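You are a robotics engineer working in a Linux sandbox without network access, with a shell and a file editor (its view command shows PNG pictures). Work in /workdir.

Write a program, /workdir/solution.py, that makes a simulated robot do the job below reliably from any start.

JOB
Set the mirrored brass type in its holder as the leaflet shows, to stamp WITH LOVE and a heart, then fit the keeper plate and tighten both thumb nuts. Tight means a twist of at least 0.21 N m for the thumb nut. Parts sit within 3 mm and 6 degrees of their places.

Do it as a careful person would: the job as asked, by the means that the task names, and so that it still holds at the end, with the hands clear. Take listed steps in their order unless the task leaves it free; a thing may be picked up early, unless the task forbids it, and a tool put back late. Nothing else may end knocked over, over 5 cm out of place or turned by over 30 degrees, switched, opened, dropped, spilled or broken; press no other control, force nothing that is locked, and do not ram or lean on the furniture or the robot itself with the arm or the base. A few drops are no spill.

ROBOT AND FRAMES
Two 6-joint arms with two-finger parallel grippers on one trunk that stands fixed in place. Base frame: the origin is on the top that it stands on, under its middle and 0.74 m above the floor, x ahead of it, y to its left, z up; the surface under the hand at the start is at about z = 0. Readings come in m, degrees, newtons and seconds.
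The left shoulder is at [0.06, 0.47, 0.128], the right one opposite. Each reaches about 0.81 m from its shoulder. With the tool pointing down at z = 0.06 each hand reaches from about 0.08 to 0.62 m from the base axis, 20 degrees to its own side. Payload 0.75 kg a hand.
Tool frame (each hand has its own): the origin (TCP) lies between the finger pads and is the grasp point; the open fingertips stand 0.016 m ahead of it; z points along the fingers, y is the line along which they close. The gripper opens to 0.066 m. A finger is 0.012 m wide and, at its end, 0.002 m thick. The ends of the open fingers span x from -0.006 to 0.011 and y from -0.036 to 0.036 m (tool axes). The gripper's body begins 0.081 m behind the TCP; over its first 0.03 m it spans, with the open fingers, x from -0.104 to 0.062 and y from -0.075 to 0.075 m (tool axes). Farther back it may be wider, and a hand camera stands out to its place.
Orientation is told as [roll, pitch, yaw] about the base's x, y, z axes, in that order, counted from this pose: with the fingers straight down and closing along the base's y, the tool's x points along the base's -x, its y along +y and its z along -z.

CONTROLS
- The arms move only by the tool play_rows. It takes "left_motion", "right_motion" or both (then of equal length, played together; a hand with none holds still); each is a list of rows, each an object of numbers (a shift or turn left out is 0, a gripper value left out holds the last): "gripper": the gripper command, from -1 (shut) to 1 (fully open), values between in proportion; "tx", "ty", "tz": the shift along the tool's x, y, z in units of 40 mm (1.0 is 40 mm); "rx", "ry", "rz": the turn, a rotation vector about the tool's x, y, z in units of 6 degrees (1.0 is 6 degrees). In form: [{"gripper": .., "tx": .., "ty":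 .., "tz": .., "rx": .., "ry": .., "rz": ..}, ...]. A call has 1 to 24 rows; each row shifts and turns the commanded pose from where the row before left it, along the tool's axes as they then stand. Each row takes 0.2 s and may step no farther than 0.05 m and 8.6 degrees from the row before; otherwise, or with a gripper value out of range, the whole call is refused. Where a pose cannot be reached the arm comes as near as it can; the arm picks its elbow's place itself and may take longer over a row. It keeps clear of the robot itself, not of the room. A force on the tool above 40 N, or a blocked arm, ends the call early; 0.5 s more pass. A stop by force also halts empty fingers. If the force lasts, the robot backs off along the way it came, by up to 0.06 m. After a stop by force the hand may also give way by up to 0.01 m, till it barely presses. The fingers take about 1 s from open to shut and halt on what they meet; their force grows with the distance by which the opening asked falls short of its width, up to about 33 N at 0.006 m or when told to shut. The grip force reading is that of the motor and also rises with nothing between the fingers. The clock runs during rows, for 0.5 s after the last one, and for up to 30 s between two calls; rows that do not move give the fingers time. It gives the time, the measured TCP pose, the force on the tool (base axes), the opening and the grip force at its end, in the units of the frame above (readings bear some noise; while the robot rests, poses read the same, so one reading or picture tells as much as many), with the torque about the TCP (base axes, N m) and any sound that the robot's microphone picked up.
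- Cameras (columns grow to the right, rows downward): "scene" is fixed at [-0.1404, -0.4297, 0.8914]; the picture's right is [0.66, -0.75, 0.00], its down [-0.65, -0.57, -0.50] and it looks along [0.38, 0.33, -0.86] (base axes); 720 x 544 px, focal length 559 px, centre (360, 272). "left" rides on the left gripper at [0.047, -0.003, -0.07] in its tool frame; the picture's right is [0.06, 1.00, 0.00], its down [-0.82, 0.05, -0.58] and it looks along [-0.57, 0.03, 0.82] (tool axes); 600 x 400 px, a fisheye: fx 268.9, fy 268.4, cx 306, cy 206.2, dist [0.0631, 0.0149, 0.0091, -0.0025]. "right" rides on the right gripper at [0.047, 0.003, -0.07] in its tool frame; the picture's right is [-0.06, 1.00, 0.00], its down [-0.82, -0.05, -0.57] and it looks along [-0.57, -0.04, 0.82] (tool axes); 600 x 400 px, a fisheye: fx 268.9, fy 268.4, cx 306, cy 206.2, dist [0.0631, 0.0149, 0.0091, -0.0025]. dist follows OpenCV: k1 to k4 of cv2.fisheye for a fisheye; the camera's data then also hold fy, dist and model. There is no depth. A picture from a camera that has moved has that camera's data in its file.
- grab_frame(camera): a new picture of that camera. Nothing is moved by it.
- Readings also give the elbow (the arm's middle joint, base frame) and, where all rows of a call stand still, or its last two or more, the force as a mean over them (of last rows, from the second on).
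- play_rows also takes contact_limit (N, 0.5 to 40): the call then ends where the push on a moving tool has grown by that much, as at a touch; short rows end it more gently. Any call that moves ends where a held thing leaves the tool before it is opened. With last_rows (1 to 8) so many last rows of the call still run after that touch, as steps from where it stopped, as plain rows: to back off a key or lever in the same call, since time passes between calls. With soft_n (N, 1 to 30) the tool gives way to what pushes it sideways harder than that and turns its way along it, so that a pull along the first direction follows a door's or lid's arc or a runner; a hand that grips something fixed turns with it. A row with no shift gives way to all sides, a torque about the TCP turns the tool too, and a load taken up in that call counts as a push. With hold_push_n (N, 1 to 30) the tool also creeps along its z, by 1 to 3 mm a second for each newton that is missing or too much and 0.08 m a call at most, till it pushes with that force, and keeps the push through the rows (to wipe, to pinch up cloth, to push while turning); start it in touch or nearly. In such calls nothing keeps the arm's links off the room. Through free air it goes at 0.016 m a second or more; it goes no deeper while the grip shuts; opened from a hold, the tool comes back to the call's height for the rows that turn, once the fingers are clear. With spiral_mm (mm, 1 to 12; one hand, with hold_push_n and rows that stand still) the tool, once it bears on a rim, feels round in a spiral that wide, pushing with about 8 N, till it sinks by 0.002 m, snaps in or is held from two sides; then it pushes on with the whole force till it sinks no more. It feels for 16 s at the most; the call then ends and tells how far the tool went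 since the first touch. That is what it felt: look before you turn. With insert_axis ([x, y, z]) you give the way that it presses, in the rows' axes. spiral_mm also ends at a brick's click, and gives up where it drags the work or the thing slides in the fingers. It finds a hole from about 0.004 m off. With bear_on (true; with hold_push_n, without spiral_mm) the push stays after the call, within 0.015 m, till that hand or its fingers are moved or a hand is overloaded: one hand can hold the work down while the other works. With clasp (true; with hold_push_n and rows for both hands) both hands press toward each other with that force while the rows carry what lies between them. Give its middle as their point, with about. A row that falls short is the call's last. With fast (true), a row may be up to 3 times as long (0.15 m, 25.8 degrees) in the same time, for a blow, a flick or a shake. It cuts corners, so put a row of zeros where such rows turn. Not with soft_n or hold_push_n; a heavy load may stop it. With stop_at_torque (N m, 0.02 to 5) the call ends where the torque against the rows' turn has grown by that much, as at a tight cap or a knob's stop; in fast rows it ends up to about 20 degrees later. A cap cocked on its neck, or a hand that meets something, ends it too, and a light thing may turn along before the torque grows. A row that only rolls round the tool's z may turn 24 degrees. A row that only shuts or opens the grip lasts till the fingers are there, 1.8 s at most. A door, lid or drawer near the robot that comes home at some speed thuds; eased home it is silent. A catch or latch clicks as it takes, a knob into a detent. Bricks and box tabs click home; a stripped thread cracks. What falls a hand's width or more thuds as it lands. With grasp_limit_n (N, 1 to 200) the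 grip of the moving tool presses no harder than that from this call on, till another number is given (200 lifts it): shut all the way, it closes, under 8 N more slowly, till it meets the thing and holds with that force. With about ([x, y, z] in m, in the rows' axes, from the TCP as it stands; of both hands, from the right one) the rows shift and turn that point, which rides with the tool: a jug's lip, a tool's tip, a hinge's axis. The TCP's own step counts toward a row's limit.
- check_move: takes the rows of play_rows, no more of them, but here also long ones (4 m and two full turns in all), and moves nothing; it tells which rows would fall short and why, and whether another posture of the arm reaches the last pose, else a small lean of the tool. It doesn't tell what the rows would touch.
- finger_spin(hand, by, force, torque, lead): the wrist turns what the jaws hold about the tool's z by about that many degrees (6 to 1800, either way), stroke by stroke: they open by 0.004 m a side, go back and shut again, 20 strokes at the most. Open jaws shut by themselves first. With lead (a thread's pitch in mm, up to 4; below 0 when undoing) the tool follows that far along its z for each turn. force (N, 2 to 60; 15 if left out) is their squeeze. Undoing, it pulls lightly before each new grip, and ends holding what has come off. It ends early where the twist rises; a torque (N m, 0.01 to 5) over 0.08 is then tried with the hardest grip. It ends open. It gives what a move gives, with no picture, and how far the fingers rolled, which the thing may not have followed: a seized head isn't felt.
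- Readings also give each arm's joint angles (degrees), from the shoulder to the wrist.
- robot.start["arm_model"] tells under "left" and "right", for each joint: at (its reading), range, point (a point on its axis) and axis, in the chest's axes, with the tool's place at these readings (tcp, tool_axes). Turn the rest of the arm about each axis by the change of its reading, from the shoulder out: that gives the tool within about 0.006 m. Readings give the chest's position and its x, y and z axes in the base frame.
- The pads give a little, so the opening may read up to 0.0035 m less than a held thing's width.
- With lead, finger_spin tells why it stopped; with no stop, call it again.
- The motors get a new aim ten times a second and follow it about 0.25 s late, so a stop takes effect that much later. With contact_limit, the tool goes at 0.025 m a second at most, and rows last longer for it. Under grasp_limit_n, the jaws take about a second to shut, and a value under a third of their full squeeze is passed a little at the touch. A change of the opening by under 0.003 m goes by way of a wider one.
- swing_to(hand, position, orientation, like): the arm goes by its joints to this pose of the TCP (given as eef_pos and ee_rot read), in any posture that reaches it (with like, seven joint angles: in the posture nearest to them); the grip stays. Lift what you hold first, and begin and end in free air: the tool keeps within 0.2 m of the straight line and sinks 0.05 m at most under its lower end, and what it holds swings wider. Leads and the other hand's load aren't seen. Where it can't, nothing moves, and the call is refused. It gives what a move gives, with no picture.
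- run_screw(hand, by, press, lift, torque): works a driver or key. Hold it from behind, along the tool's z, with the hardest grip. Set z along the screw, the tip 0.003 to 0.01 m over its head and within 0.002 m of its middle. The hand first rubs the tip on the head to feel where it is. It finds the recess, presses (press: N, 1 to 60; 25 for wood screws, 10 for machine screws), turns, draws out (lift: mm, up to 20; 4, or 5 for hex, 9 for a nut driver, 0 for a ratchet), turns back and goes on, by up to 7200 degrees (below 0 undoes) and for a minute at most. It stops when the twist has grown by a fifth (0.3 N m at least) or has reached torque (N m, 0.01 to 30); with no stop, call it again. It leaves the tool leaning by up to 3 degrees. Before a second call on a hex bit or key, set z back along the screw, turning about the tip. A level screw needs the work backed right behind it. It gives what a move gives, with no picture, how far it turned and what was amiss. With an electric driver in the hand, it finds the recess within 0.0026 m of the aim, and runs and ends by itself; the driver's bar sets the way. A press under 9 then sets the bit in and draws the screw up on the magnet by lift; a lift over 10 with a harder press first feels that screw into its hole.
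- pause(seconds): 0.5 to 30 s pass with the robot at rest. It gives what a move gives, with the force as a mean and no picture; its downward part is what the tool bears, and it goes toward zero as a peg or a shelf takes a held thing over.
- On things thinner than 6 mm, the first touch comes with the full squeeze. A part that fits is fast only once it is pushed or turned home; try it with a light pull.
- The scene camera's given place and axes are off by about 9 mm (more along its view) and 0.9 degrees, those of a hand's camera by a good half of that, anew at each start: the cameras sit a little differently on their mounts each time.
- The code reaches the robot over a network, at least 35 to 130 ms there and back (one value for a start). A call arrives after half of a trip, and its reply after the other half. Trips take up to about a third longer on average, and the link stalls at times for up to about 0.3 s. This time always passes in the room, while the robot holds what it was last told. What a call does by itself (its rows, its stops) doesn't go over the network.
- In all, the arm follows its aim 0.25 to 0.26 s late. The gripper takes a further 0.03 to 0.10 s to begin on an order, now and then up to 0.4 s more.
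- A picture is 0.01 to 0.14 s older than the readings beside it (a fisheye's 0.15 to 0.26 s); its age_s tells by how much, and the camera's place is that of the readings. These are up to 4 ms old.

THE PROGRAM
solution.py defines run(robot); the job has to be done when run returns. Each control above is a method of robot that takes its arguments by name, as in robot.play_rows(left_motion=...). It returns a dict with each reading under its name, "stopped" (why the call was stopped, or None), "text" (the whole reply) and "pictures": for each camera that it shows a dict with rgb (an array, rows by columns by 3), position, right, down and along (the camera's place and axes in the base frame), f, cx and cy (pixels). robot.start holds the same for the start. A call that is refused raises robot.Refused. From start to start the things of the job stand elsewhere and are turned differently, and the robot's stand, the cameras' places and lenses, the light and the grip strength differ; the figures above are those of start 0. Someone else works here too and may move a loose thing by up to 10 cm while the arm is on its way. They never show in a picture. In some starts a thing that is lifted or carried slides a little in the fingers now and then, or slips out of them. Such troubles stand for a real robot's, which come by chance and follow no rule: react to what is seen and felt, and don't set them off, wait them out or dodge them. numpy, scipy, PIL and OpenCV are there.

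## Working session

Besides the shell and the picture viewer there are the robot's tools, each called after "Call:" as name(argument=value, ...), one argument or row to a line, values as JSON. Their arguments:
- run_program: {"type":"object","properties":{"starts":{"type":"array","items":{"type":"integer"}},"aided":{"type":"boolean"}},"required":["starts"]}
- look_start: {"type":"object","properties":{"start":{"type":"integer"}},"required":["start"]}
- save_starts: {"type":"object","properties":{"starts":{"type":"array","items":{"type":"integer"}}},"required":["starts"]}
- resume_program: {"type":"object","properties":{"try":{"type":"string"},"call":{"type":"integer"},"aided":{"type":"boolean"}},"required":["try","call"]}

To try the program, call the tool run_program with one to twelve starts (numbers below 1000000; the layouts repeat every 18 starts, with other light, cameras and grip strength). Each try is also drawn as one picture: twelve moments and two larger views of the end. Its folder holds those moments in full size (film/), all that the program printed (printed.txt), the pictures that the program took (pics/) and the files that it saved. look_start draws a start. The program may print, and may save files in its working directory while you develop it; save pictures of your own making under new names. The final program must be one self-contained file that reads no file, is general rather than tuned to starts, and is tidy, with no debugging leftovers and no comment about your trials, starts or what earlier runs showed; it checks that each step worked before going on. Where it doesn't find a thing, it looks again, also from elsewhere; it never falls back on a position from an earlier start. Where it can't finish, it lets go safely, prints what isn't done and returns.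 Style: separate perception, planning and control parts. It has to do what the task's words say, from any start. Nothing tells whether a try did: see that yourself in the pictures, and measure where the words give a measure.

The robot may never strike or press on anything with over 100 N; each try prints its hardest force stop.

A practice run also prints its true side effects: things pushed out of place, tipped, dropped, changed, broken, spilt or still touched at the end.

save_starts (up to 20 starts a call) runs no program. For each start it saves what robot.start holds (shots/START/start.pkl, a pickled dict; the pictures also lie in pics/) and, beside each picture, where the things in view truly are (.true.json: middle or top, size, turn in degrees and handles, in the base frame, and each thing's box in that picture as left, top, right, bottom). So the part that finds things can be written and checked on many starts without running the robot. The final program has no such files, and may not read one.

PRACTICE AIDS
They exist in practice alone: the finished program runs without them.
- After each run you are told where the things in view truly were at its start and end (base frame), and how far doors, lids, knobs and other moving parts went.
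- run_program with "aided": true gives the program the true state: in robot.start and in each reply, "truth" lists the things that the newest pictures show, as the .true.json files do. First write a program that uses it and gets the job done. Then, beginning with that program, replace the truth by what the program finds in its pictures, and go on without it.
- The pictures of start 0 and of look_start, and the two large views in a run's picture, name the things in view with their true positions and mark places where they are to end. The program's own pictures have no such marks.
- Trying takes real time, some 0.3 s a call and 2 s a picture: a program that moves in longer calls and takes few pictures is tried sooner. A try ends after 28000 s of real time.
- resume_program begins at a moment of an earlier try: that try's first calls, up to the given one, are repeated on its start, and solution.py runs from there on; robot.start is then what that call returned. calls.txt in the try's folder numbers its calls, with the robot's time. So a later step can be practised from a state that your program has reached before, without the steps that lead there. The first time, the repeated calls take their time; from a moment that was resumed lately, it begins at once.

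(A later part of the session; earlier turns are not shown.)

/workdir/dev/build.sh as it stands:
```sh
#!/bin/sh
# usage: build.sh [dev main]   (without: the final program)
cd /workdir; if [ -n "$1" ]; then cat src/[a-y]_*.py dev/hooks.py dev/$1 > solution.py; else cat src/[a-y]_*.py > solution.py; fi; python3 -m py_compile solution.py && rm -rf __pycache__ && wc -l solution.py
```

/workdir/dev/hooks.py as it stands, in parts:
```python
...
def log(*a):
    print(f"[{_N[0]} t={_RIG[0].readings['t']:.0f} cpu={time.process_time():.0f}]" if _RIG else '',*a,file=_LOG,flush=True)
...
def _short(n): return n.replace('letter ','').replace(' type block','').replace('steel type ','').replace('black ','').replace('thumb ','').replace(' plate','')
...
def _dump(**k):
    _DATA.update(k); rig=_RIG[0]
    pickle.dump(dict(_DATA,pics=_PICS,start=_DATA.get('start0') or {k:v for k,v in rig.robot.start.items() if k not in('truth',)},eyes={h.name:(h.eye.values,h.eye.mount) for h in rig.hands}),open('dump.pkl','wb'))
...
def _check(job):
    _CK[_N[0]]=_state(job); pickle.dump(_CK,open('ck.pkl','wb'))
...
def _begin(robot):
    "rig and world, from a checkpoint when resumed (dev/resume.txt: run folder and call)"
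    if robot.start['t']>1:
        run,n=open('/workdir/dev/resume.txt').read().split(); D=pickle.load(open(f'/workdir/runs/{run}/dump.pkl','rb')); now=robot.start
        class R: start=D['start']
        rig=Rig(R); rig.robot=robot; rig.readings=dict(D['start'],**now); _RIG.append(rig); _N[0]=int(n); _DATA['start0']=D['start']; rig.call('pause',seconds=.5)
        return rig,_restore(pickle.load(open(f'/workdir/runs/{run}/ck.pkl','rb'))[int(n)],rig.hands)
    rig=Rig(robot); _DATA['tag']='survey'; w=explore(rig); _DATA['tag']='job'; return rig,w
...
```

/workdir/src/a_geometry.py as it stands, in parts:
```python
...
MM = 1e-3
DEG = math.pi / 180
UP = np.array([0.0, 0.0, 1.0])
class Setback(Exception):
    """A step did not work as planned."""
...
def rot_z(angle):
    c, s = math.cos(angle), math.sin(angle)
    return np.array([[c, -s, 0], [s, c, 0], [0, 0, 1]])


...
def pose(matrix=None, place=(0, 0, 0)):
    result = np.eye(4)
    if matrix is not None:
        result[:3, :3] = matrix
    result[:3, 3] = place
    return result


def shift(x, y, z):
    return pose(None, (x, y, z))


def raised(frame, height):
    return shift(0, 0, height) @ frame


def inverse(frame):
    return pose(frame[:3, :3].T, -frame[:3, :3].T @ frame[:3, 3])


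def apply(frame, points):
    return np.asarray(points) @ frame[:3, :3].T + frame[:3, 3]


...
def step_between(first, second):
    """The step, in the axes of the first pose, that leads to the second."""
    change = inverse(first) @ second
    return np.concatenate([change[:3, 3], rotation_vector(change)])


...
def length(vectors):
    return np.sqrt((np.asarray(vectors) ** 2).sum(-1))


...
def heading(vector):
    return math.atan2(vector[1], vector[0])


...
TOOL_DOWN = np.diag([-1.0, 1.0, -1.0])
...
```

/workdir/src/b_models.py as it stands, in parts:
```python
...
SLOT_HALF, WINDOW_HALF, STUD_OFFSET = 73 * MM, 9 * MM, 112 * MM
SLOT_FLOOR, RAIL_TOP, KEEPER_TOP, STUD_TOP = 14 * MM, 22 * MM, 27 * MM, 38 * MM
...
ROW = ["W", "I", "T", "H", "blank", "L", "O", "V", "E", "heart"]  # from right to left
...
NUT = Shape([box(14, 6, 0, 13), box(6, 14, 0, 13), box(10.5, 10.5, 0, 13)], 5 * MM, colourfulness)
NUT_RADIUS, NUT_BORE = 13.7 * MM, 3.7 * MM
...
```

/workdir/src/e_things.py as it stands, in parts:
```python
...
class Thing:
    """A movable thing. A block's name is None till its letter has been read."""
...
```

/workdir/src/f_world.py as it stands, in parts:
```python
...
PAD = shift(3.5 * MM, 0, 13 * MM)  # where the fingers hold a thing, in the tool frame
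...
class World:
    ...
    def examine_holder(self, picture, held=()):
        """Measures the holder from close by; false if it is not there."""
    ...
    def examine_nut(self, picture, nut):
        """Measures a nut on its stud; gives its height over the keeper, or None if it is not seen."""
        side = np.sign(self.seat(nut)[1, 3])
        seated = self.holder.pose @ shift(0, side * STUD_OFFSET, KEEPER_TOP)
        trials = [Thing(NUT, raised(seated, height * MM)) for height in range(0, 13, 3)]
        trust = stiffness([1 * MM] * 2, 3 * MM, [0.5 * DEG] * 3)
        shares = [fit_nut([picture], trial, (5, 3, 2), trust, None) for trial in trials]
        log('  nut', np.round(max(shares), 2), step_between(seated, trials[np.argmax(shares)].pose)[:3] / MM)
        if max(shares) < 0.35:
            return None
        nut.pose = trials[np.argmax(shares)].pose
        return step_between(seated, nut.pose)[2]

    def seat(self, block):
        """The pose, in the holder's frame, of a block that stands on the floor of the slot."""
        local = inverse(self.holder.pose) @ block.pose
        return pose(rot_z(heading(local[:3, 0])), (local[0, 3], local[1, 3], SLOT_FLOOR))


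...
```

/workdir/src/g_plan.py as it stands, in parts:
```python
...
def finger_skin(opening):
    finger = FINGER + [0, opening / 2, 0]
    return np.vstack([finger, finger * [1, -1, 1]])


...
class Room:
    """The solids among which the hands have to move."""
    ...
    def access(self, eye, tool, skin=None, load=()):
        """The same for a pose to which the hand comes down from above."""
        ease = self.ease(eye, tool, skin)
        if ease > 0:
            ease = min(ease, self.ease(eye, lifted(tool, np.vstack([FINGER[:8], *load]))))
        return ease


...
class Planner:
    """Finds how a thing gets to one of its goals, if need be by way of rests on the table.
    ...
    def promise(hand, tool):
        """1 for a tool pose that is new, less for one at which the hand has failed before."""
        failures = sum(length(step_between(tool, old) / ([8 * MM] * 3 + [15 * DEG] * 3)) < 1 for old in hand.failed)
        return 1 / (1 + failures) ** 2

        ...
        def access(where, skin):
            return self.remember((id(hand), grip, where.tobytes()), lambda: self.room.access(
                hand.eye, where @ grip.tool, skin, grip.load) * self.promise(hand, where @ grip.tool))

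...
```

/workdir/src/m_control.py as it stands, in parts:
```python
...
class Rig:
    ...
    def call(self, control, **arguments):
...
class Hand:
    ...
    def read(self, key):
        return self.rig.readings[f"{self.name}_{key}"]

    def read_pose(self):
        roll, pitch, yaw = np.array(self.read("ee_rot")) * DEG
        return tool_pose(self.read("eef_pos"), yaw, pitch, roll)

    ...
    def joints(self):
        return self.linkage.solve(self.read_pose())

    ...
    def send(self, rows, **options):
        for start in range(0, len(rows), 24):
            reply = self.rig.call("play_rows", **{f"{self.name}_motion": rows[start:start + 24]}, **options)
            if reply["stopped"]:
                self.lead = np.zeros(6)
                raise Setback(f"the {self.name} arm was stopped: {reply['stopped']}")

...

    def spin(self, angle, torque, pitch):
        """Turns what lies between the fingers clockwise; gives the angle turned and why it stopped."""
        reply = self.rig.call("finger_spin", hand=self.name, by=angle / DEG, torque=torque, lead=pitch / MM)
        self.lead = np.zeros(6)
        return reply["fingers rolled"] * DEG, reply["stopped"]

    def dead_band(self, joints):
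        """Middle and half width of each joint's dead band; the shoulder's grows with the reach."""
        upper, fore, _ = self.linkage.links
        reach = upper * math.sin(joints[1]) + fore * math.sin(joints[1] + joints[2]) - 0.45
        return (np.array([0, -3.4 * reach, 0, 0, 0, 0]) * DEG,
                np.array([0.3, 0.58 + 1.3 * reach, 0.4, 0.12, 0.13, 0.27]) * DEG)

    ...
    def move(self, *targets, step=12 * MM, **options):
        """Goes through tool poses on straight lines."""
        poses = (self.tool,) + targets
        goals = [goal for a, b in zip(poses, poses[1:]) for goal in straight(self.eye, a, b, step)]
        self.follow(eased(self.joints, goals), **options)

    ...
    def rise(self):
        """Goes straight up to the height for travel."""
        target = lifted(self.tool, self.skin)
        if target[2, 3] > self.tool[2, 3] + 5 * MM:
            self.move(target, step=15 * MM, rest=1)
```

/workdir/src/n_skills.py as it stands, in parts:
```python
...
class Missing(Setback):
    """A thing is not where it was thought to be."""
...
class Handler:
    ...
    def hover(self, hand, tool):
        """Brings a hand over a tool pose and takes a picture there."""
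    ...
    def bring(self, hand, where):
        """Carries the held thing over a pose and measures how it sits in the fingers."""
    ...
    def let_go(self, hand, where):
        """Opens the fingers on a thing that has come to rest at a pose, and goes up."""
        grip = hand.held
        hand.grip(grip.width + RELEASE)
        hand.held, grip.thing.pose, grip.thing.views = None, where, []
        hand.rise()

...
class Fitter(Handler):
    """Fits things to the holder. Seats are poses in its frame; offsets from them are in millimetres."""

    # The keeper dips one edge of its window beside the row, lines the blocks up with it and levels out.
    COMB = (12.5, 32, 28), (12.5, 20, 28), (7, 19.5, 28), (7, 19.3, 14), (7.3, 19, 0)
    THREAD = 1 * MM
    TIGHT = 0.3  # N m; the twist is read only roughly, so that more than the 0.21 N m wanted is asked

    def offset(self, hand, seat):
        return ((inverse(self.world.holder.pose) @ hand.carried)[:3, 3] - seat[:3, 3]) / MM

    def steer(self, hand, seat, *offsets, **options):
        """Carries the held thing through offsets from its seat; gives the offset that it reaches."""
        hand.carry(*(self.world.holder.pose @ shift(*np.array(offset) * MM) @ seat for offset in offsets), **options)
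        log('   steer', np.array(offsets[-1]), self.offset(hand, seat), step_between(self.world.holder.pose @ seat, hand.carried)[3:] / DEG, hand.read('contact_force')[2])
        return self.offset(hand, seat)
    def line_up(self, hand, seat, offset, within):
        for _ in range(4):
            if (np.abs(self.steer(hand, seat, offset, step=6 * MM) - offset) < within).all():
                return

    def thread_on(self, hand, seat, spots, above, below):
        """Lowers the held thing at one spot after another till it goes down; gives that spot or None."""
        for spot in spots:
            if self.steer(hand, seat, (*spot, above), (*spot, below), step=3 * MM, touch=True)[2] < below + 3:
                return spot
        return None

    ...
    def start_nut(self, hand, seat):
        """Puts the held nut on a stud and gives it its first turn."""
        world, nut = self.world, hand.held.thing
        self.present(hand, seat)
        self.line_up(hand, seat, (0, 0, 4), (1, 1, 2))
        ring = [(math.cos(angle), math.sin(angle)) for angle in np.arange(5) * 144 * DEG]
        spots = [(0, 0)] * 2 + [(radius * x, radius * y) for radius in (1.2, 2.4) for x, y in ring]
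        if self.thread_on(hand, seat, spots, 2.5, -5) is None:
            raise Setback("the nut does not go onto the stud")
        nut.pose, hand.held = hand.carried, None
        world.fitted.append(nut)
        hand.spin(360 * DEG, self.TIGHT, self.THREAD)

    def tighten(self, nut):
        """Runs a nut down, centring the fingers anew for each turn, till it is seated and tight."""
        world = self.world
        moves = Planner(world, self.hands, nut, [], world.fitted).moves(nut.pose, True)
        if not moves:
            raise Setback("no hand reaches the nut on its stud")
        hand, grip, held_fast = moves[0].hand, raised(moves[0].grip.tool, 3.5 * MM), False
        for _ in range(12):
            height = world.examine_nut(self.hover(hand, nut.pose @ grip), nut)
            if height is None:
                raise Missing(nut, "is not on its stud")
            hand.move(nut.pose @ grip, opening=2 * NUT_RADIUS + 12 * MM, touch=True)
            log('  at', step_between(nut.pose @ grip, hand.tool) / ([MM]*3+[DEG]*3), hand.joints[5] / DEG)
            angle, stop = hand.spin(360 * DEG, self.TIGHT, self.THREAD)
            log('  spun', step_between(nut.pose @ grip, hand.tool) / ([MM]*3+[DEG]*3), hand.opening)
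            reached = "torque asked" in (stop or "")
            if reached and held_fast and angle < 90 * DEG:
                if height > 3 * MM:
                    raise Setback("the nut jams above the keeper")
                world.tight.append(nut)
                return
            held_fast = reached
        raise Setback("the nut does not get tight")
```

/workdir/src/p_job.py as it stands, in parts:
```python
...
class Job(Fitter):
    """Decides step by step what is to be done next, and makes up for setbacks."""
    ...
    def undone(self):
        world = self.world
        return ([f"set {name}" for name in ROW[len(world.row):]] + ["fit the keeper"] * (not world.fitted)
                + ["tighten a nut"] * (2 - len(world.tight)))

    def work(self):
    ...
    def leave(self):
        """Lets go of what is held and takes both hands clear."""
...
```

```bash
cd /workdir; cat src/e_things.py; cat dev/env.py
```

```text
# ======================================================================================
# Perception: blocks, nuts and the leaflet
# ======================================================================================

ON_TABLE = stiffness([6 * MM] * 2, 0.1 * MM, [0.1 * DEG] * 2, 10 * DEG)
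LOOSELY = stiffness([5 * MM] * 2, 1.5 * MM, [6 * DEG] * 3)


class Thing:
    """A movable thing. A block's name is None till its letter has been read."""

    def __init__(self, shape, where, name=None):
        self.shape, self.pose, self.name = shape, where, name
        self.views = []  # pictures that show it where it now is
        self.sure = False  # whether it has been told from close by

    @property
    def middle(self):
        return apply(self.pose, (0, 0, self.shape.height / 2))

    @property
    def standing(self):
        return tilt_of(self.pose[:3, 2]) < (7 if self.shape is NUT else 20) * DEG


def trust_about(where, trust, frame=None):
    """Carries an information matrix from a frame (by default the world's axes) to a thing."""
    change = adjoint(pose(where[:3, :3]) if frame is None else inverse(frame) @ where)
    return change.T @ trust @ change


def rest_poses(shape):
    """Poses in which a block rests with its middle over the origin.

    It may stand, stand on its head, lie flat or lie on its edge.
    """
    lean = math.atan2(FOOT_HALF - SHANK_HALF, shape.height - FOOT_TOP)
    poses = []
    for turn in np.eye(3), rot_x(180 * DEG), rot_z(90 * DEG) @ rot_x(90 * DEG), rot_y(90 * DEG + lean):
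        middle, corners = turn[:, 2] * shape.height / 2, shape.corners() @ turn.T
        poses.append(pose(turn, (-middle[0], -middle[1], -corners[..., 2].min())))
    return poses


def brass_vote(colours, wood):
    """From -1 to 1; glare tells nothing."""
    vote = np.clip((yellowness(colours) - wood - 0.36) / 0.14, -1, 1)
    return np.where(colours[..., 1] > 248, np.maximum(vote, 0), vote)


class Patch:
    """A square cut from a picture round a point, with cells of a fixed size at that point."""

    CELL = 1.2 * MM

    def __init__(self, picture, centre, half):
        self.picture, self.size = picture, 2 * round(half / self.CELL) + 1
        self.scale = picture.lens.focal[0] * self.CELL / length(centre - picture.camera[:3, 3])
        self.corner = picture.project(centre) - self.scale * (self.size // 2)
        self.indices = np.stack(np.meshgrid(*[np.arange(self.size)] * 2), -1)

    def cells(self, points):
        return (self.picture.project(points) - self.corner) / self.scale

    def draw(self, guesses, grow):
        """The silhouette of each guess (shape, pose): 1 on brass and 2 on a black top."""
        canvases = np.zeros((len(guesses), self.size, self.size), np.uint8)
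        boxes = {shape: shape.corners(grow) for shape in (LETTER, BLANK)}
        corners = self.cells(np.array([apply(where, boxes[shape]) for shape, where in guesses]))
        corners = np.round(corners * 16).astype(np.int32)
        for canvas, (foot, shank), (shape, where) in zip(canvases, corners, guesses):
            for group in foot, shank:
                cv2.fillConvexPoly(canvas, cv2.convexHull(group), 1, shift=4)
            if shape.black_top and (self.picture.camera[:3, 3] - where[:3, 3]) @ where[:3, 2] > shape.height:
                cv2.fillConvexPoly(canvas, shank[[1, 3, 7, 5]], 2, shift=4)
        return canvases

    def votes(self, others):
        """Votes for brass and for a letter's face; where other blocks are, nothing is told."""
        pixels = self.corner + self.scale * self.indices
        colours = self.picture.sample(pixels)
        yellow, light = yellowness(colours) - self.picture.eye.wood, colours.mean(-1)
        dark = np.minimum((0.5 - light / self.picture.light) / 0.12, (0.65 - yellow) / 0.15)
        dark = np.minimum(dark, -green_vote(colours))
        pale = np.minimum((0.2 - np.abs(yellow - 0.35)) / 0.06, 0.6)
        shown = self.picture.shows(pixels)
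        if others:
            shown &= ~self.draw([(other.shape, other.pose) for other in others], 0.3 * MM).any(0)
        return [(vote * shown).astype(np.float32) for vote in
                (brass_vote(colours, self.picture.eye.wood), np.clip(np.maximum(dark, pale), -1, 1))]


def cover_scores(picture, guesses, offsets, others):
    """How well each guess (shape, pose), shifted by each offset, covers a block in the picture.

    The score is the area in square millimetres that agrees, less the area that does not and
    less the brass just outside the silhouette. A black top counts only along with brass.
    """
    centre = np.mean([apply(where, (0, 0, shape.height / 2)) for shape, where in guesses], 0)
    inner, outer = Patch(picture, centre, 26 * MM), Patch(picture, centre, 48 * MM)
    brass, face = outer.votes(others)
    places = inner.indices.reshape(-1, 2) + (outer.cells(centre + offsets) - inner.size // 2)[:, None]
    brass, face = (cv2.remap(v, places.astype(np.float32), None, cv2.INTER_LINEAR) for v in (brass, face))
    drawn = inner.draw(guesses, -0.5 * MM)
    ring = np.array([cv2.dilate(d, np.ones((5, 5), np.uint8)) for d in drawn]) * (drawn == 0) > 0
    body, top, beyond = (mask.reshape(len(guesses), -1).astype(np.float32) @ votes.T for mask, votes in
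                         ((drawn == 1, brass), (drawn == 2, face), (ring, np.maximum(brass, 0))))
    return (body + np.minimum(top, 3 * np.maximum(body, 0)) - 1.5 * beyond) * (Patch.CELL / MM) ** 2


def best_views(pictures, point, count):
    """The nearest pictures that show the surroundings of a point, from as many sides as may be."""
    around = point + np.vstack([np.eye(3), -np.eye(3)]) * 12 * MM
    views = [p for p in pictures if p.shows(p.project(around)).sum() >= 5]
    chosen = []
    while views and len(chosen) < count:
        def merit(picture):
            ray = picture.camera[:3, 3] - point
            alike = max((unit(ray) @ unit(c.camera[:3, 3] - point) for c in chosen), default=0)
            return length(ray) * (1 + max(alike, 0) ** 8)
        chosen.append(min(views, key=merit))
        views.remove(chosen[-1])
    return chosen


def mark_rim(picture, points, normals, where, reach, cue):
    """Seeks a flat rim that is given by points and their outward normals."""
    pixels = picture.project(apply(where, points))
    along = picture.project(apply(where, points + 1e-4 * cross(UP, normals))) - pixels
    keep = picture.shows(pixels) & ((picture.camera[:3, 3] - where[:3, 3]) @ where[:3, 2] > 0)
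    return Marks(picture, points[keep], pixels[keep], unit(along[keep])[:, ::-1] * [-1, 1], reach, cue)


def mark_glyph(picture, name, where, reach):
    return mark_rim(picture, GLYPHS[name].points, GLYPHS[name].normals, where, reach,
                    lambda colours: -0.1 * brightness(colours))


def fit_glyph(pictures, block):
    """Moves a standing block onto its letter alone; gives the share of the rim that fits."""
    block.pose, share = fit_edges(lambda where, reach: [mark_glyph(p, block.name, where, reach) for p in pictures],
                                  block.pose, (2.5, 2), trust_about(block.pose, ON_TABLE))
    return share


def fit_block(pictures, block, reaches, trust):
    """Moves a block onto its edges and its letter; gives the share of the edges that fit."""
    def mark(where, reach):
        marks = []
        for picture in pictures:
            points, pixels, normals, outer = block.shape.outline(picture, where, True)
            facing = unit(picture.camera[:3, 3] - block.middle) @ where[:3, 2]
            if block.name in GLYPHS and reach <= 3 and facing > 0.6:
                outer &= points[:, 2] < block.shape.height - 0.1 * MM
                marks.append(mark_glyph(picture, block.name, where, reach))
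            marks.append(Marks(picture, points[outer], pixels[outer], normals[outer], reach, block.shape.cue))
        return marks

    block.pose, share = fit_edges(mark, block.pose, reaches, trust)
    return share


def read_letter(pictures, where, quarters=(0, 1, 2, 3), names=GLYPHS):
    """Likeness of a block's face to each letter, and the block's pose if it were that letter."""
    steps = np.arange(-20, 21) * Glyph.CELL
    face = np.stack(np.broadcast_arrays(steps[:, None], steps[None], GLYPH_TOP), -1)
    best = {name: (-1.0, where) for name in names}
    for quarter, nudge in itertools.product(quarters, (-7, 0, 7)):
        turned = where @ pose(rot_z((90 * quarter + nudge) * DEG))
        scores, total = dict.fromkeys(names, 0), 0
        for picture in pictures:
            ray = apply(inverse(turned), picture.camera[:3, 3]) - face[20, 20]
            # Only the part of the letter's plane behind which the black plate is seen counts.
            middle = 16 + np.clip(ray[:2] / ray[2], -1, 1) * (GLYPH_TOP - LETTER.height) / Glyph.CELL
            (top, left), (bottom, right) = np.clip(np.round([middle - (15, 14), middle + (16, 15)]), 0, 33).astype(int)
            light = picture.sample(picture.project(apply(turned, face[top:bottom + 8, left:right + 8]))).mean(-1)
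            weight = (unit(ray)[2] / length(ray)) ** 3
            total += weight
            for name in names:
                scores[name] += weight * cv2.matchTemplate(light, GLYPHS[name].image[top:bottom, left:right],
                                                           cv2.TM_CCOEFF_NORMED)
        for name in names:
            if scores[name].max() / total > best[name][0]:
                offset = (np.array(np.unravel_index(scores[name].argmax(), (9, 9))) - 4) * Glyph.CELL
                best[name] = float(scores[name].max() / total), turned @ shift(*offset, 0)
    return best


def alike(first, second):
    """Whether two poses of a block are nearly the same, but for half a turn about its length."""
    step = inverse(first) @ second
    return length(step[:3, 3]) < 8 * MM and step[2, 2] > 0.9 and abs(step[0, 0]) > 0.9


def search_block(pictures, seed, ground, others):
    """The block that best explains the brass round a seed, and the mean area that it explains."""
    views = best_views(pictures, seed, 5)
    if not views:
        return None, 0.0
    others = [other for other in others if length(other.middle - seed) < 90 * MM]
    places = ground_grid((-12 * MM, 13 * MM), (-12 * MM, 13 * MM), 0, 2 * MM).reshape(-1, 3) + seed
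    places[:, 2] = ground(places)
    origin = places[len(places) // 2]
    guesses = [(shape, pose(rot_z(yaw * DEG), origin) @ rest)
               for shape in (LETTER, BLANK) for kind, rest in enumerate(rest_poses(shape))
               for yaw in range(0, 360 if kind > 1 else 180, 15)]
    scores = sum(cover_scores(view, guesses, places - origin, others) for view in views)
    best, found, shares = scores.max(1), [], []
    for index in np.argsort(-best):
        shape, where = guesses[index]
        if len(found) == 5 or found and best[index] < 0.7 * best.max():
            break
        where = shift(*places[scores[index].argmax()] - origin) @ where
        if not any(b.shape is shape and alike(b.pose, where) for b in found):
            found.append(Thing(shape, where))
            shares.append(fit_block(views, found[-1], (5, 2.5), trust_about(where, ON_TABLE)))
    fitted = [(block.shape, block.pose) for block in found]
    areas = np.mean([cover_scores(view, fitted, np.zeros((1, 3)), others) for view in views], 0)[:, 0]
    choice = np.argmax(areas * (np.array(shares) + 0.5) * [1 - 0.15 * (b.pose[2, 2] < -0.9) for b in found])
    found[choice].views = views
    return found[choice], float(areas[choice])


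def find_blocks(pictures, area, ground, known):
    """Finds the blocks in an area (ranges of x and y) that are not among the known ones."""
    grid = ground_grid(*area, 0, 4 * MM)
    grid[..., 2] = ground(grid) + 9 * MM
    votes, count = 0, 0
    for picture in pictures:
        pixels = picture.project(grid)
        shown = picture.shows(pixels)
        votes = votes + (brass_vote(picture.sample(pixels), picture.eye.wood) > 0) * shown
        count = count + shown
    votes = cv2.blur((votes / (count + 0.2)).astype(np.float32), (2, 2))
    seeds = list(grid[votes > 0.5][np.argsort(-votes[votes > 0.5])])
    blocks = []
    while seeds:
        seed = seeds.pop(0)
        if any(box_distance(apply(inverse(b.pose), seed), b.shape.boxes).min() < 6 * MM for b in known + blocks):
            continue
        block, size = search_block(pictures, seed, ground, known + blocks)
        if size > 60:
            blocks.append(block)
        seeds = [s for s in seeds if length(s - seed) > 10 * MM]
    return blocks


def fit_nut(pictures, nut, reaches, trust, cue=colourfulness):
    """Moves a nut onto the rim of its top and of its bore; gives the share of them that fits."""
    angles = np.arange(36) * 10 * DEG
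    spokes = np.column_stack([np.cos(angles), np.sin(angles), np.zeros(36)])
    top = NUT.height * UP

    def mark(where, reach):
        marks = [mark_rim(p, NUT_RADIUS * spokes + top, spokes, where, reach, cue) for p in pictures]
        if reach <= 4:
            marks += [mark_rim(p, NUT_BORE * spokes[::3] + top, spokes[::3], where, reach,
                               lambda colours: 0.1 * brightness(colours)) for p in pictures]
        return marks

    nut.pose, share = fit_edges(mark, nut.pose, reaches, trust)
    return share


def search_nut(pictures, seed, board, ground):
    """The nut round a seed, flat or leaning on the edge of the board, and the share that fits."""
    views = best_views(pictures, seed, 5)
    flat = shift(seed[0], seed[1], ground(seed))
    trials = [(flat, ON_TABLE)]
    beyond = np.abs(apply(inverse(board), seed)[:2]) - BOARD[1, :2]
    for axis in np.flatnonzero((-8 * MM < beyond) & (beyond < 24 * MM) & (beyond[::-1] < 10 * MM)):
        outward = board[:3, axis] * np.sign((seed - board[:3, 3]) @ board[:3, axis])
        for lean in 18 * DEG, 30 * DEG, 43 * DEG:
            turn = rotation(cross(UP, outward) * lean)
            top = [seed[0], seed[1], NUT_RADIUS * math.sin(lean) + NUT.height * math.cos(lean)]
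            trials.append((pose(turn, top - NUT.height * turn[:, 2]), LOOSELY))
    nuts = [Thing(NUT, where, "nut") for where, _ in trials]
    shares = [fit_nut(views, nut, (10, 6, 3.5, 2), trust_about(*trial)) for nut, trial in zip(nuts, trials)]
    shares[0] += 0.06
    nuts[np.argmax(shares)].views = views
    return nuts[np.argmax(shares)], max(shares)


def find_nuts(pictures, area, board, ground, taken):
    """What looks like a nut in an area, the likeliest first; taken(points) rules places out."""
    grid = ground_grid(*area, 0, 3 * MM)
    grid[..., 2] = np.maximum(ground(grid) + NUT.height, 15 * MM)
    radii = length(ground_grid((-21 * MM, 22 * MM), (-21 * MM, 22 * MM), 0, 3 * MM))
    disc, ring = radii < 11.5 * MM, (16 * MM < radii) & (radii < 22 * MM)
    scores = cv2.filter2D(vote_map(pictures, grid, grey_vote), -1, (disc / disc.sum() - ring / ring.sum()) / 2)
    scores[taken(grid)] = 0
    found = []
    while len(found) < 5 and scores.max() > 0.33:
        best = np.unravel_index(scores.argmax(), scores.shape)
        nut, share = search_nut(pictures, grid[best].astype(float), board, ground)
        found.append((scores[best] + share, nut))
        scores[length((grid - grid[best])[..., :2]) < 24 * MM] = 0
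    return [nut for merit, nut in sorted(found, key=lambda pair: -pair[0]) if merit > 0.7]


def find_leaflet(pictures, board):
    """The pose of the leaflet, which stands behind the board, or None."""
    x, y, _ = board[:3, 3]
    grid = ground_grid((x + 0.05, x + 0.36), (y - 0.42, y + 0.42), 0, 5 * MM)
    _, foot = match_footprint(vote_map(pictures, grid, grey_vote), grid, [box(12, 210, 0, 1, x=12)],
                              np.arange(-15, 16, 2.5) * DEG, (0.1, 0.24), 12 * MM)
    views = [p for p in pictures if p.camera[0, 2] > -0.75 and p.camera[0, 3] > x - 0.2]
    where = foot @ LEAFLET_LEAN
    trust = trust_about(where, stiffness([15 * MM] * 2, 0.5 * MM, 0.2 * DEG, [3 * DEG] * 2))
    where, share = fit_shape(views, LEAFLET, where, (20, 10, 5, 3), trust)
    return where if share > 0.3 else None
import os; os.environ['OPENBLAS_NUM_THREADS']='1'
import glob,pickle,json,sys,time,os
for _f in sorted(glob.glob('/workdir/src/[a-y]_*.py')): exec(compile(open(_f).read(),_f,'exec'))
np.set_printoptions(linewidth=220,precision=2,suppress=True,sign=" ",floatmode="fixed")
def rd(r,h): a=np.array(r[h+'_ee_rot'])*DEG; return tool_pose(r[h+'_eef_pos'],a[2],a[1],a[0])
def save(f,a): cv2.imwrite(f,a[...,::-1] if a.ndim==3 else a)
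def grid(ims,cols):
    ims=list(ims)
    while len(ims)%cols: ims.append(np.zeros_like(ims[0]))
    return np.vstack([np.hstack(ims[i:i+cols]) for i in range(0,len(ims),cols)])
def dots(a,uv,sc=1,col=(255,0,0),r=1):
    for u in np.reshape(uv,(-1,2)): cv2.circle(a,tuple(np.round(((u+.5)*sc-.5)*8).astype(int)),int(8*r),col,-1,cv2.LINE_AA,3)
def short(n): return n.replace('letter ','').replace(' type block','').replace('steel type ','').replace('black ','').replace('thumb ','').replace(' plate','')
def truth(s):
    d={}
    for f in glob.glob(f'/workdir/shots/{s%18}/pics/*.true.json'):
        for t in json.load(open(f))['things']:
            k=short(t['name']); d[k+str(t['centre'][1]) if k in('nut','type') or k[:4]=='type' else k]=t
    if 'keeper' in d:
        kx,ky,_=d['keeper']['centre']
        for k,(x,y) in dict(s=(.01,.2),n=(-.045,.2),a=(-.1,.23)).items(): d.setdefault(k,dict(centre=[kx+x,ky+y,.025],yaw=-90,tilt=0,foot_top_z=[.008,.042]))
    return d
def load5(s):
    log=pickle.load(open(f'/workdir/runs/005_start{s}/log.pkl','rb')); st=log[0][2]; last=st
    eyes={h:Eye(Linkage(st,h),st['pictures'][h],rd(st,h)) for h in('left','right')}; P={h:[] for h in eyes}
    for name,kw,r in log[1:]:
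        if name=='grab_frame':
            h=kw['camera']; P[h].append(Picture(r['pictures'][h]['rgb'],eyes[h],eyes[h].linkage.solve(rd(last,h)),last[h+'_gripper_width']))
        elif 'left_eef_pos' in r: last=r
    return eyes,P
def loadrun(run,cal=True,tags=None):
    "dump, eyes, pictures of a run"
    D=pickle.load(open(f'/workdir/runs/{run}/dump.pkl','rb')); st=D['start']
    eyes={h:Eye(Linkage(st,h),st['pictures'][h],rd(st,h)) for h in('left','right')}
    if cal:
        for h,e in eyes.items(): e.set(D['eyes'][h][0]); e.mount=D['eyes'][h][1]
    P=[]; F={h:sorted(glob.glob(f'/workdir/runs/{run}/pics/*_{h}.png'),key=lambda f:int(os.path.basename(f).split('_')[0]))[1:] for h in eyes}
    for n,h,q,w,tag in D['pics']:
        f=F[h].pop(0)
        if tags is not None and not tags(tag): continue
        p=Picture(cv2.imread(f)[...,::-1],eyes[h],q,w); p.n,p.hand,p.tag,p.file=n,h,tag,f; p.cover_fingers(); P.append(p)
    return D,eyes,P
SURV=['007_start2','007_start9','008_start1','008_start15','008_start16','008_start6','006_start4']+[f'005_start{s}' for s in(3,5,7,8,10,11)]
def loadsurvey(run):
    "calibrated survey (cached): eyes, pictures, poses, W, truth"
    s=int(run.split('start')[1]); f=f'/tmp/sv_{run}.pkl'
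    if run[:3]=='005': eyes,P=load5(s); P=P['left']+P['right']
    else: D,eyes,P=loadrun(run,False,lambda t:t in('survey',None))
    if os.path.exists(f):
        ps,E,C=pickle.load(open(f,'rb'))
        for h,e in eyes.items(): e.set(E[h][0]); e.mount,e.wood=E[h][1:]
        for p,c in zip(P,C): p.camera=c; p.cover_fingers()
    else:
        ps=calibrate(list(eyes.values()),P); pickle.dump((ps,{h:(e.values,e.mount,e.wood) for h,e in eyes.items()},[p.camera for p in P]),open(f,'wb'))
    T=truth(s); kc=np.array(T['keeper']['centre']); W=pose(rot_z(heading(ps['board'][:3,0])*(s!=15))); W[:2,3]=(ps['keeper'][:3,3]-W[:3,:3]@kc)[:2]
    return eyes,P,ps,W,T
def groundof(ps): return lambda p: np.where((np.abs(apply(inverse(ps['board']),p)[...,:2])<BOARD[1,:2]).all(-1),8*MM,0.)
def wire(a,p,shape,where,sc=1,o=(0,0),col=(255,0,0)):
    _,px,_,outer=shape.outline(p,where,False); dots(a,px[outer]-o,sc,col,.8); dots(a,px[~outer]-o,sc,(0,255,255),.6)
_h=open('/workdir/dev/hooks.py').read(); exec(_h[_h.index('def _restore'):_h.index('def _begin')])
def log(*a): print(*a)
def loadck(run,n=None,pics=False):
    "rig, world (at the last checkpoint <= n), pictures"
    D=pickle.load(open(f'/workdir/runs/{run}/dump.pkl','rb')); CK=pickle.load(open(f'/workdir/runs/{run}/ck.pkl','rb'))
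    class R: start=D['start']
    rig=Rig(R); w=_restore(CK[max([k for k in CK if n is None or k<=n] or [min(CK)])],rig.hands); return rig,w
def getpic(run,n,rig):
    D=pickle.load(open(f'/workdir/runs/{run}/dump.pkl','rb')); i=[p[0] for p in D['pics']].index(n); _,h,q,w,_=D['pics'][i]
    F=sorted(glob.glob(f'/workdir/runs/{run}/pics/*_{h}.png'),key=lambda f:int(os.path.basename(f).split('_')[0])); own=[p[0] for p in D['pics'] if p[1]==h]
    f=F[len(F)-len(own)+own.index(n)]; p=Picture(cv2.imread(f)[...,::-1],rig.hands[h=='right'].eye,q,w); p.cover_fingers(); p.n=n; return p
```

```bash
cd /workdir; python3 - <<'E'
import re
def sub(f,a,b,n=1):
    s=open(f).read(); assert s.count(a)>=1,(f,a); open(f,'w').write(s.replace(a,b,n))
f='src/m_control.py'
s=open(f).read()
a=s[s.index('    def spin('):s.index('    def dead_band')]
sub(f,a,'''    def roll(self, angle, step=24 * DEG, torque=None, rest=0):
        """Rolls the wrist alone, clockwise as seen from above; true if that torque has stopped it."""
        count = math.ceil(abs(angle) / step)
        rows = [{"rz": float(angle / count / (6 * DEG))}] * count + [{}] * rest
        limit = {"stop_at_torque": torque} if torque else {}
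        stopped = self.rig.call("play_rows", **{f"{self.name}_motion": rows}, **limit)["stopped"]
        if not stopped:
            self.lead[5] = math.copysign(self.dead_band(self.joints)[1][5], angle)
            return False
        self.lead = np.zeros(6)
        if "torque" not in stopped:
            raise Setback(f"the {self.name} arm was stopped: {stopped}")
        return True

''')
sub(f,'''    @property
    def carried(self):''','''    @property
    def twist(self):
        """The torque, friction included, with which the wrist rolls clockwise."""
        return float(-self.read_pose()[:3, 2] @ self.read("ft_torque"))

    @property
    def carried(self):''')
f='src/g_plan.py'
open(f,'a').write('''

def plan_strokes(room, hands, where):
    """The hand that best turns a nut in a pose, its tool pose as a stroke begins, and the stroke's angle."""
    options, skin, angles = [], finger_skin(2 * NUT_RADIUS + 14 * MM), np.arange(-165, 166, 15) * DEG
    for hand in hands:
        tool = where @ pose(TOOL_DOWN, 19 * MM * UP)
        tools = [tool @ pose(rot_z(angle - hand.eye.joints(tool)[5])) for angle in angles]
        eases = [room.access(hand.eye, tool, skin) * Planner.promise(hand, tool) for tool in tools]
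        for steps in 6, 9, 12, 15:
            for first in range(len(angles) - steps):
                ease = min(eases[first:first + steps + 1])
                merit = (min(ease, 0.7) + 0.01 * steps + 0.1 * min(hand.eye.joints(tool)[2], 1.3)
                         - 0.001 * abs(first + steps / 2 - len(angles) // 2))
                options += [(merit, hand, tools[first], steps * 15 * DEG)] if ease > 0 else []
    if not options:
        raise Setback("no hand can turn the nut")
    return max(options, key=lambda option: option[0])[1:]
''')
f='src/n_skills.py'
s=open(f).read()
a=s[s.index('        nut.pose, hand.held = hand.carried, None'):]
sub(f,a,'''        world.fitted.append(nut)
        self.let_go(hand, world.holder.pose @ shift(0, 0, -5 * MM) @ seat)

    def find_nut(self, hand, nut, tool):
        """Measures a nut on its stud from over it; gives its height over the keeper."""
        picture = self.hover(hand, tool)
        if not self.world.examine_holder(picture):
            raise Missing(self.world.holder, "is not where it was")
        height = self.world.examine_nut(picture, nut)
        if height is None:
            raise Missing(nut, "is not on its stud")
        return height

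    def pinch_nut(self, hand, tool):
        if length(hand.tool[:3, 3] - tool[:3, 3]) > 1.5 * MM:
            hand.move(tool, opening=self.NUT_OPENING, touch=True)
        hand.grip(0)
        log('  pinch', step_between(tool, hand.tool) / ([MM]*3+[DEG]*3), hand.opening / MM, hand.read('gripper_force'))
        if abs(hand.opening - 25.5 * MM) > 3.5 * MM:
            hand.grip(self.NUT_OPENING)
            raise Setback("the nut is not between the fingers")

    def pull_tight(self, hand):
        """Turns the pinched nut bit by bit; true once it withstands the torque for a tight nut."""
        trace = []
        for _ in range(18):
            hand.roll(2.5 * DEG, rest=2)
            trace.append(round(hand.twist, 2))
            if hand.twist > self.TIGHT:
                hand.send([{}] * 3)
                trace.append(('again', round(hand.twist, 2), round(hand.opening / MM, 1)))
                if hand.twist > self.TIGHT:
                    log('  pulled', trace)
                    return True
        log('  not pulled', trace, hand.opening / MM)
        return False

    def tighten(self, nut):
        """Runs a nut down stroke by stroke and pulls it tight."""
        world = self.world
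        hand, tool, stroke = plan_strokes(Room(world, world.fitted), self.hands, nut.pose)
        grip = inverse(nut.pose) @ tool
        log('  strokes', hand.name, stroke / DEG, hand.eye.joints(tool)[5] / DEG)
        height = max(self.find_nut(hand, nut, tool), 0)
        seated = world.holder.pose @ world.stud(nut)
        tool = pose((seated @ pose(rot_z(heading(world.seat(nut)[:3, 0]))) @ grip)[:3, :3], apply(seated, grip[:3, 3]))
        for _ in range(math.ceil((height / self.THREAD + 3) * 360 * DEG / stroke)):
            self.pinch_nut(hand, raised(tool, height))
            first = hand.joints[5]
            firm = hand.roll(stroke, 12 * DEG, torque=0.1)
            turn = hand.joints[5] - first
            log('  stroke', firm, round(turn / DEG), round(hand.twist, 2), round(hand.opening / MM, 1), round(height / MM, 1))
            height = max(height - self.THREAD * turn / (360 * DEG), 0)
            hand.grip(self.NUT_OPENING)
            # The fingers go back to the same place on another pair of the nut's eight flats.
            back = 45 * DEG * math.floor((hand.joints[5] - hand.eye.joints(tool)[5]) / (45 * DEG) + 0.2)
            if back > 0:
                hand.roll(-back)
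            if firm:
                now = pose(hand.tool[:3, :3], tool[:3, 3]) @ pose(rot_z(0))
                self.pinch_nut(hand, raised(now, height) @ shift(-PAD[0, 3], 0, 0))
                tight = self.pull_tight(hand)
                hand.grip(self.NUT_OPENING)
                if tight:
                    break
                hand.move(raised(tool, height))
        else:
            raise Setback("the nut does not get tight")
        if self.find_nut(hand, nut, tool) > 2.5 * MM:
            raise Setback("the nut jams above the keeper")
        world.tight.append(nut)
''')
sub(f,'''    TIGHT = 0.3  # N m; the twist is read only roughly, so that more than the 0.21 N m wanted is asked
''','''    NUT_OPENING = 38 * MM
    TIGHT = 0.33  # N m; this leaves the 0.21 N m wanted after the wrist's friction and the noise of the reading
''')
sub(f,'''"""Puts the held nut on a stud and gives it its first turn."""''','''"""Puts the held nut on a stud."""''')
f='src/f_world.py'
sub(f,'''        side = np.sign(self.seat(nut)[1, 3])
        seated = self.holder.pose @ shift(0, side * STUD_OFFSET, KEEPER_TOP)
        trials = [Thing(NUT, raised(seated, height * MM)) for height in range(0, 13, 3)]''','''        seated = self.holder.pose @ self.stud(nut)
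        trials = [Thing(NUT, raised(seated, height * MM)) for height in range(0, 10, 3)]''')
sub(f,'''    def seat(self, block):''','''    def stud(self, nut):
        """The pose, in the holder's frame, of a nut that has been run down on the nearer stud."""
        return shift(0, math.copysign(STUD_OFFSET, self.seat(nut)[1, 3]), KEEPER_TOP)

    def seat(self, block):''')
E
sed -n '/def tighten/,$p' src/n_skills.py
```

```text
    def tighten(self, nut):
        """Runs a nut down stroke by stroke and pulls it tight."""
        world = self.world
        hand, tool, stroke = plan_strokes(Room(world, world.fitted), self.hands, nut.pose)
        grip = inverse(nut.pose) @ tool
        log('  strokes', hand.name, stroke / DEG, hand.eye.joints(tool)[5] / DEG)
        height = max(self.find_nut(hand, nut, tool), 0)
        seated = world.holder.pose @ world.stud(nut)
        tool = pose((seated @ pose(rot_z(heading(world.seat(nut)[:3, 0]))) @ grip)[:3, :3], apply(seated, grip[:3, 3]))
        for _ in range(math.ceil((height / self.THREAD + 3) * 360 * DEG / stroke)):
            self.pinch_nut(hand, raised(tool, height))
            first = hand.joints[5]
            firm = hand.roll(stroke, 12 * DEG, torque=0.1)
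            turn = hand.joints[5] - first
            log('  stroke', firm, round(turn / DEG), round(hand.twist, 2), round(hand.opening / MM, 1), round(height / MM, 1))
            height = max(height - self.THREAD * turn / (360 * DEG), 0)
            hand.grip(self.NUT_OPENING)
            # The fingers go back to the same place on another pair of the nut's eight flats.
            back = 45 * DEG * math.floor((hand.joints[5] - hand.eye.joints(tool)[5]) / (45 * DEG) + 0.2)
            if back > 0:
                hand.roll(-back)
            if firm:
                now = pose(hand.tool[:3, :3], tool[:3, 3]) @ pose(rot_z(0))
                self.pinch_nut(hand, raised(now, height) @ shift(-PAD[0, 3], 0, 0))
                tight = self.pull_tight(hand)
                hand.grip(self.NUT_OPENING)
                if tight:
                    break
                hand.move(raised(tool, height))
        else:
            raise Setback("the nut does not get tight")
        if self.find_nut(hand, nut, tool) > 2.5 * MM:
            raise Setback("the nut jams above the keeper")
        world.tight.append(nut)
```

```bash
cd /workdir; python3 - <<'E'
def sub(f,a,b,n=1):
    s=open(f).read(); assert s.count(a)>=1,(f,a); open(f,'w').write(s.replace(a,b,n))
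f='src/g_plan.py'
s=open(f).read()
sub(f,s[s.index('def plan_strokes'):],'''def over_nut(eye, where, wrist):
    """The tool pose from which the fingers turn a nut, with the wrist at an angle."""
    tool = where @ pose(TOOL_DOWN, 20 * MM * UP)
    return tool @ pose(rot_z(wrist - eye.joints(tool)[5]))


def plan_strokes(room, hands, where):
    """The hand that best turns a nut, and the angles of its wrist at both ends of a stroke."""
    options, skin, angles = [], finger_skin(2 * NUT_RADIUS + 14 * MM), np.arange(-165, 166, 15) * DEG
    for hand in hands:
        tools = [over_nut(hand.eye, where, angle) for angle in angles]
        eases = [room.access(hand.eye, tool, skin) * Planner.promise(hand, tool) for tool in tools]
        bent = min(hand.eye.joints(tools[0])[2], 1.3)
        for first, last in itertools.combinations(range(len(angles)), 2):
            ease = min(eases[first:last + 1])
            if last - first in (6, 9, 12, 15) and ease > 0:
                merit = min(ease, 0.7) + 0.1 * bent + 0.01 * (last - first) - 0.001 * abs(angles[first] + angles[last])
                options.append((merit, hand, angles[first], angles[last]))
    if not options:
        raise Setback("no hand can turn the nut")
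    return max(options, key=lambda option: option[0])[1:]
''')
sub('src/m_control.py','count = math.ceil(abs(angle) / step)','count = max(math.ceil(abs(angle) / step), 1)')
f='src/n_skills.py'
s=open(f).read()
sub(f,s[s.index('    def pinch_nut'):],'''    def pinch_nut(self, hand, where, aside=0.0):
        """Shuts the fingers on a nut on its stud, with the wrist as it stands."""
        tool = over_nut(hand.eye, where, hand.joints[5]) @ shift(-aside, 0, 0)
        for _ in range(2):
            if length(hand.tool[:3, 3] - tool[:3, 3]) > 1.5 * MM:
                hand.move(tool, opening=self.NUT_OPENING, touch=True)
        hand.grip(0)
        log('  pinch', step_between(tool, hand.tool)[:3] / MM, hand.opening / MM, hand.read('gripper_force'))
        if abs(hand.opening - 25.5 * MM) > 3.5 * MM:
            hand.grip(self.NUT_OPENING)
            raise Setback("the nut is not between the fingers")

    def pull_tight(self, hand, where):
        """Turns a nut bit by bit with the middle of the pads; true once it withstands enough."""
        self.pinch_nut(hand, where, PAD[0, 3])
        tight = False
        trace = []
        for _ in range(18):
            hand.roll(2.5 * DEG, rest=2)
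            trace.append(round(hand.twist, 2))
            if hand.twist > self.TIGHT:
                hand.send([{}] * 3)
                trace.append(('again', round(hand.twist, 2), round(hand.opening / MM, 1)))
                tight = hand.twist > self.TIGHT
                if tight:
                    break
        log('  pulled', tight, trace, hand.opening / MM)
        hand.grip(self.NUT_OPENING)
        return tight

    def tighten(self, nut):
        """Runs a nut down stroke by stroke and pulls it tight."""
        world = self.world
        hand, first, last = plan_strokes(Room(world, world.fitted), self.hands, world.seated(nut))
        log('  strokes', hand.name, first / DEG, last / DEG)
        above = over_nut(hand.eye, world.seated(nut), first)
        height = self.find_nut(hand, nut, above)
        for _ in range(math.ceil((height / self.THREAD + 4) * 360 * DEG / (last - first))):
            self.pinch_nut(hand, raised(world.seated(nut), max(height, 0)))
            start = hand.joints[5]
            firm = hand.roll(last - start, 12 * DEG, torque=0.1)
            height -= self.THREAD * (hand.joints[5] - start) / (360 * DEG)
            log('  stroke', firm, round((hand.joints[5] - start) / DEG), round(hand.twist, 2), round(hand.opening / MM, 1), round(height / MM, 1))
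            hand.grip(self.NUT_OPENING)
            hand.roll(-self.FLAT * math.floor((hand.joints[5] - first) / self.FLAT + 0.2))
            if firm and self.pull_tight(hand, raised(world.seated(nut), max(height, 0))):
                if self.find_nut(hand, nut, above) > 2.5 * MM:
                    raise Setback("the nut jams above the keeper")
                world.tight.append(nut)
                return
        raise Setback("the nut does not get tight")
''')
sub(f,"    NUT_OPENING = 38 * MM\n","    NUT_OPENING = 38 * MM\n    FLAT = 45 * DEG  # from one of the nut's eight flats to the next\n")
f='src/f_world.py'
s=open(f).read()
sub(f,s[s.index('    def stud('):s.index('    def seat(self')],'''    def seated(self, nut):
        """The pose of a nut once it has been run down on its stud."""
        return self.holder.pose @ shift(0, math.copysign(STUD_OFFSET, self.seat(nut)[1, 3]), KEEPER_TOP)

''')
sub(f,"seated = self.holder.pose @ self.stud(nut)","seated = self.seated(nut)")
E
cat > dev/m_d.py <<'E'
# keeper and nuts only (no row), with the truth logged if aided
def _tr(rig):
    r=rig.robot.grab_frame(camera='scene'); _N[0]+=1
    tr=r.get('truth') or []; tr=tr['things'] if isinstance(tr,dict) else tr
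    return ' '.join(f"{_short(t['name'])[-6:][0].upper()}{np.round(np.array(t['centre'])*1e3).astype(int).tolist()}{t['yaw']:.0f}".replace(', ',',') for t in tr if ('nut' in t['name'] and t['centre'][2]>.035) or 'holder' in t['name'] or 'keeper' in t['name'])
def _fk(self,hand,seat):
    world=self.world; self.bring(hand,world.holder.pose@shift(55*MM,0,0)@seat); self.hover(hand,world.holder.pose@seat@hand.held.tool)
    self.line_up(hand,seat,(0,0,20),(1,1,2))
    spot=self.thread_on(hand,seat,[(0,0),(1,0),(-1,0),(0,1.2),(0,-1.2)],19,11)
    if spot and self.thread_on(hand,seat,[spot]*2,8,1):
        world.fitted.append(world.keeper); self.let_go(hand,world.holder.pose@seat); return
    raise Setback('keeper')
_pt=Job.pull_tight
def _p(self,*a):
    log('   before',_tr(self.rig)); r=_pt(self,*a); log('   after',_tr(self.rig)); return r
def run(robot):
    global ROW
    try:
        rig,world=_begin(robot); job=Job(rig,world); ROW=[]; Job.fit_keeper=_fk; Job.pull_tight=_p
        job.work(); log('FIRST END',job.undone())
        for k in range(2):
            for nut in list(world.tight):
                hand,first,last=plan_strokes(Room(world,world.fitted),rig.hands,world.seated(nut))
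                job.find_nut(hand,nut,over_nut(hand.eye,world.seated(nut),nut.wrist)); log('RETEST')
                hand.move(over_nut(hand.eye,world.seated(nut),nut.wrist),opening=job.NUT_OPENING); job.pull_tight(hand,world.seated(nut)); nut.wrist=hand.joints[5]; hand.rise()
        job.leave(); log('END',job.undone()); print('END',job.undone()); _check(job)
    except Exception: log(traceback.format_exc()); print('EXC')
    _dump()
_fn=Job.find_nut
def _f2(self,hand,nut,tool):
    if not hasattr(nut,'wrist') or hand.tool[2,3]<.07: nut.wrist=hand.joints[5]
    return _fn(self,hand,nut,tool)
Job.find_nut=_f2
_print=print
def print(*a):
    if not str(a[0]).startswith('Setback'): _print(*a)
E
dev/build.sh m_d.py
```

```text
2418 solution.py
```

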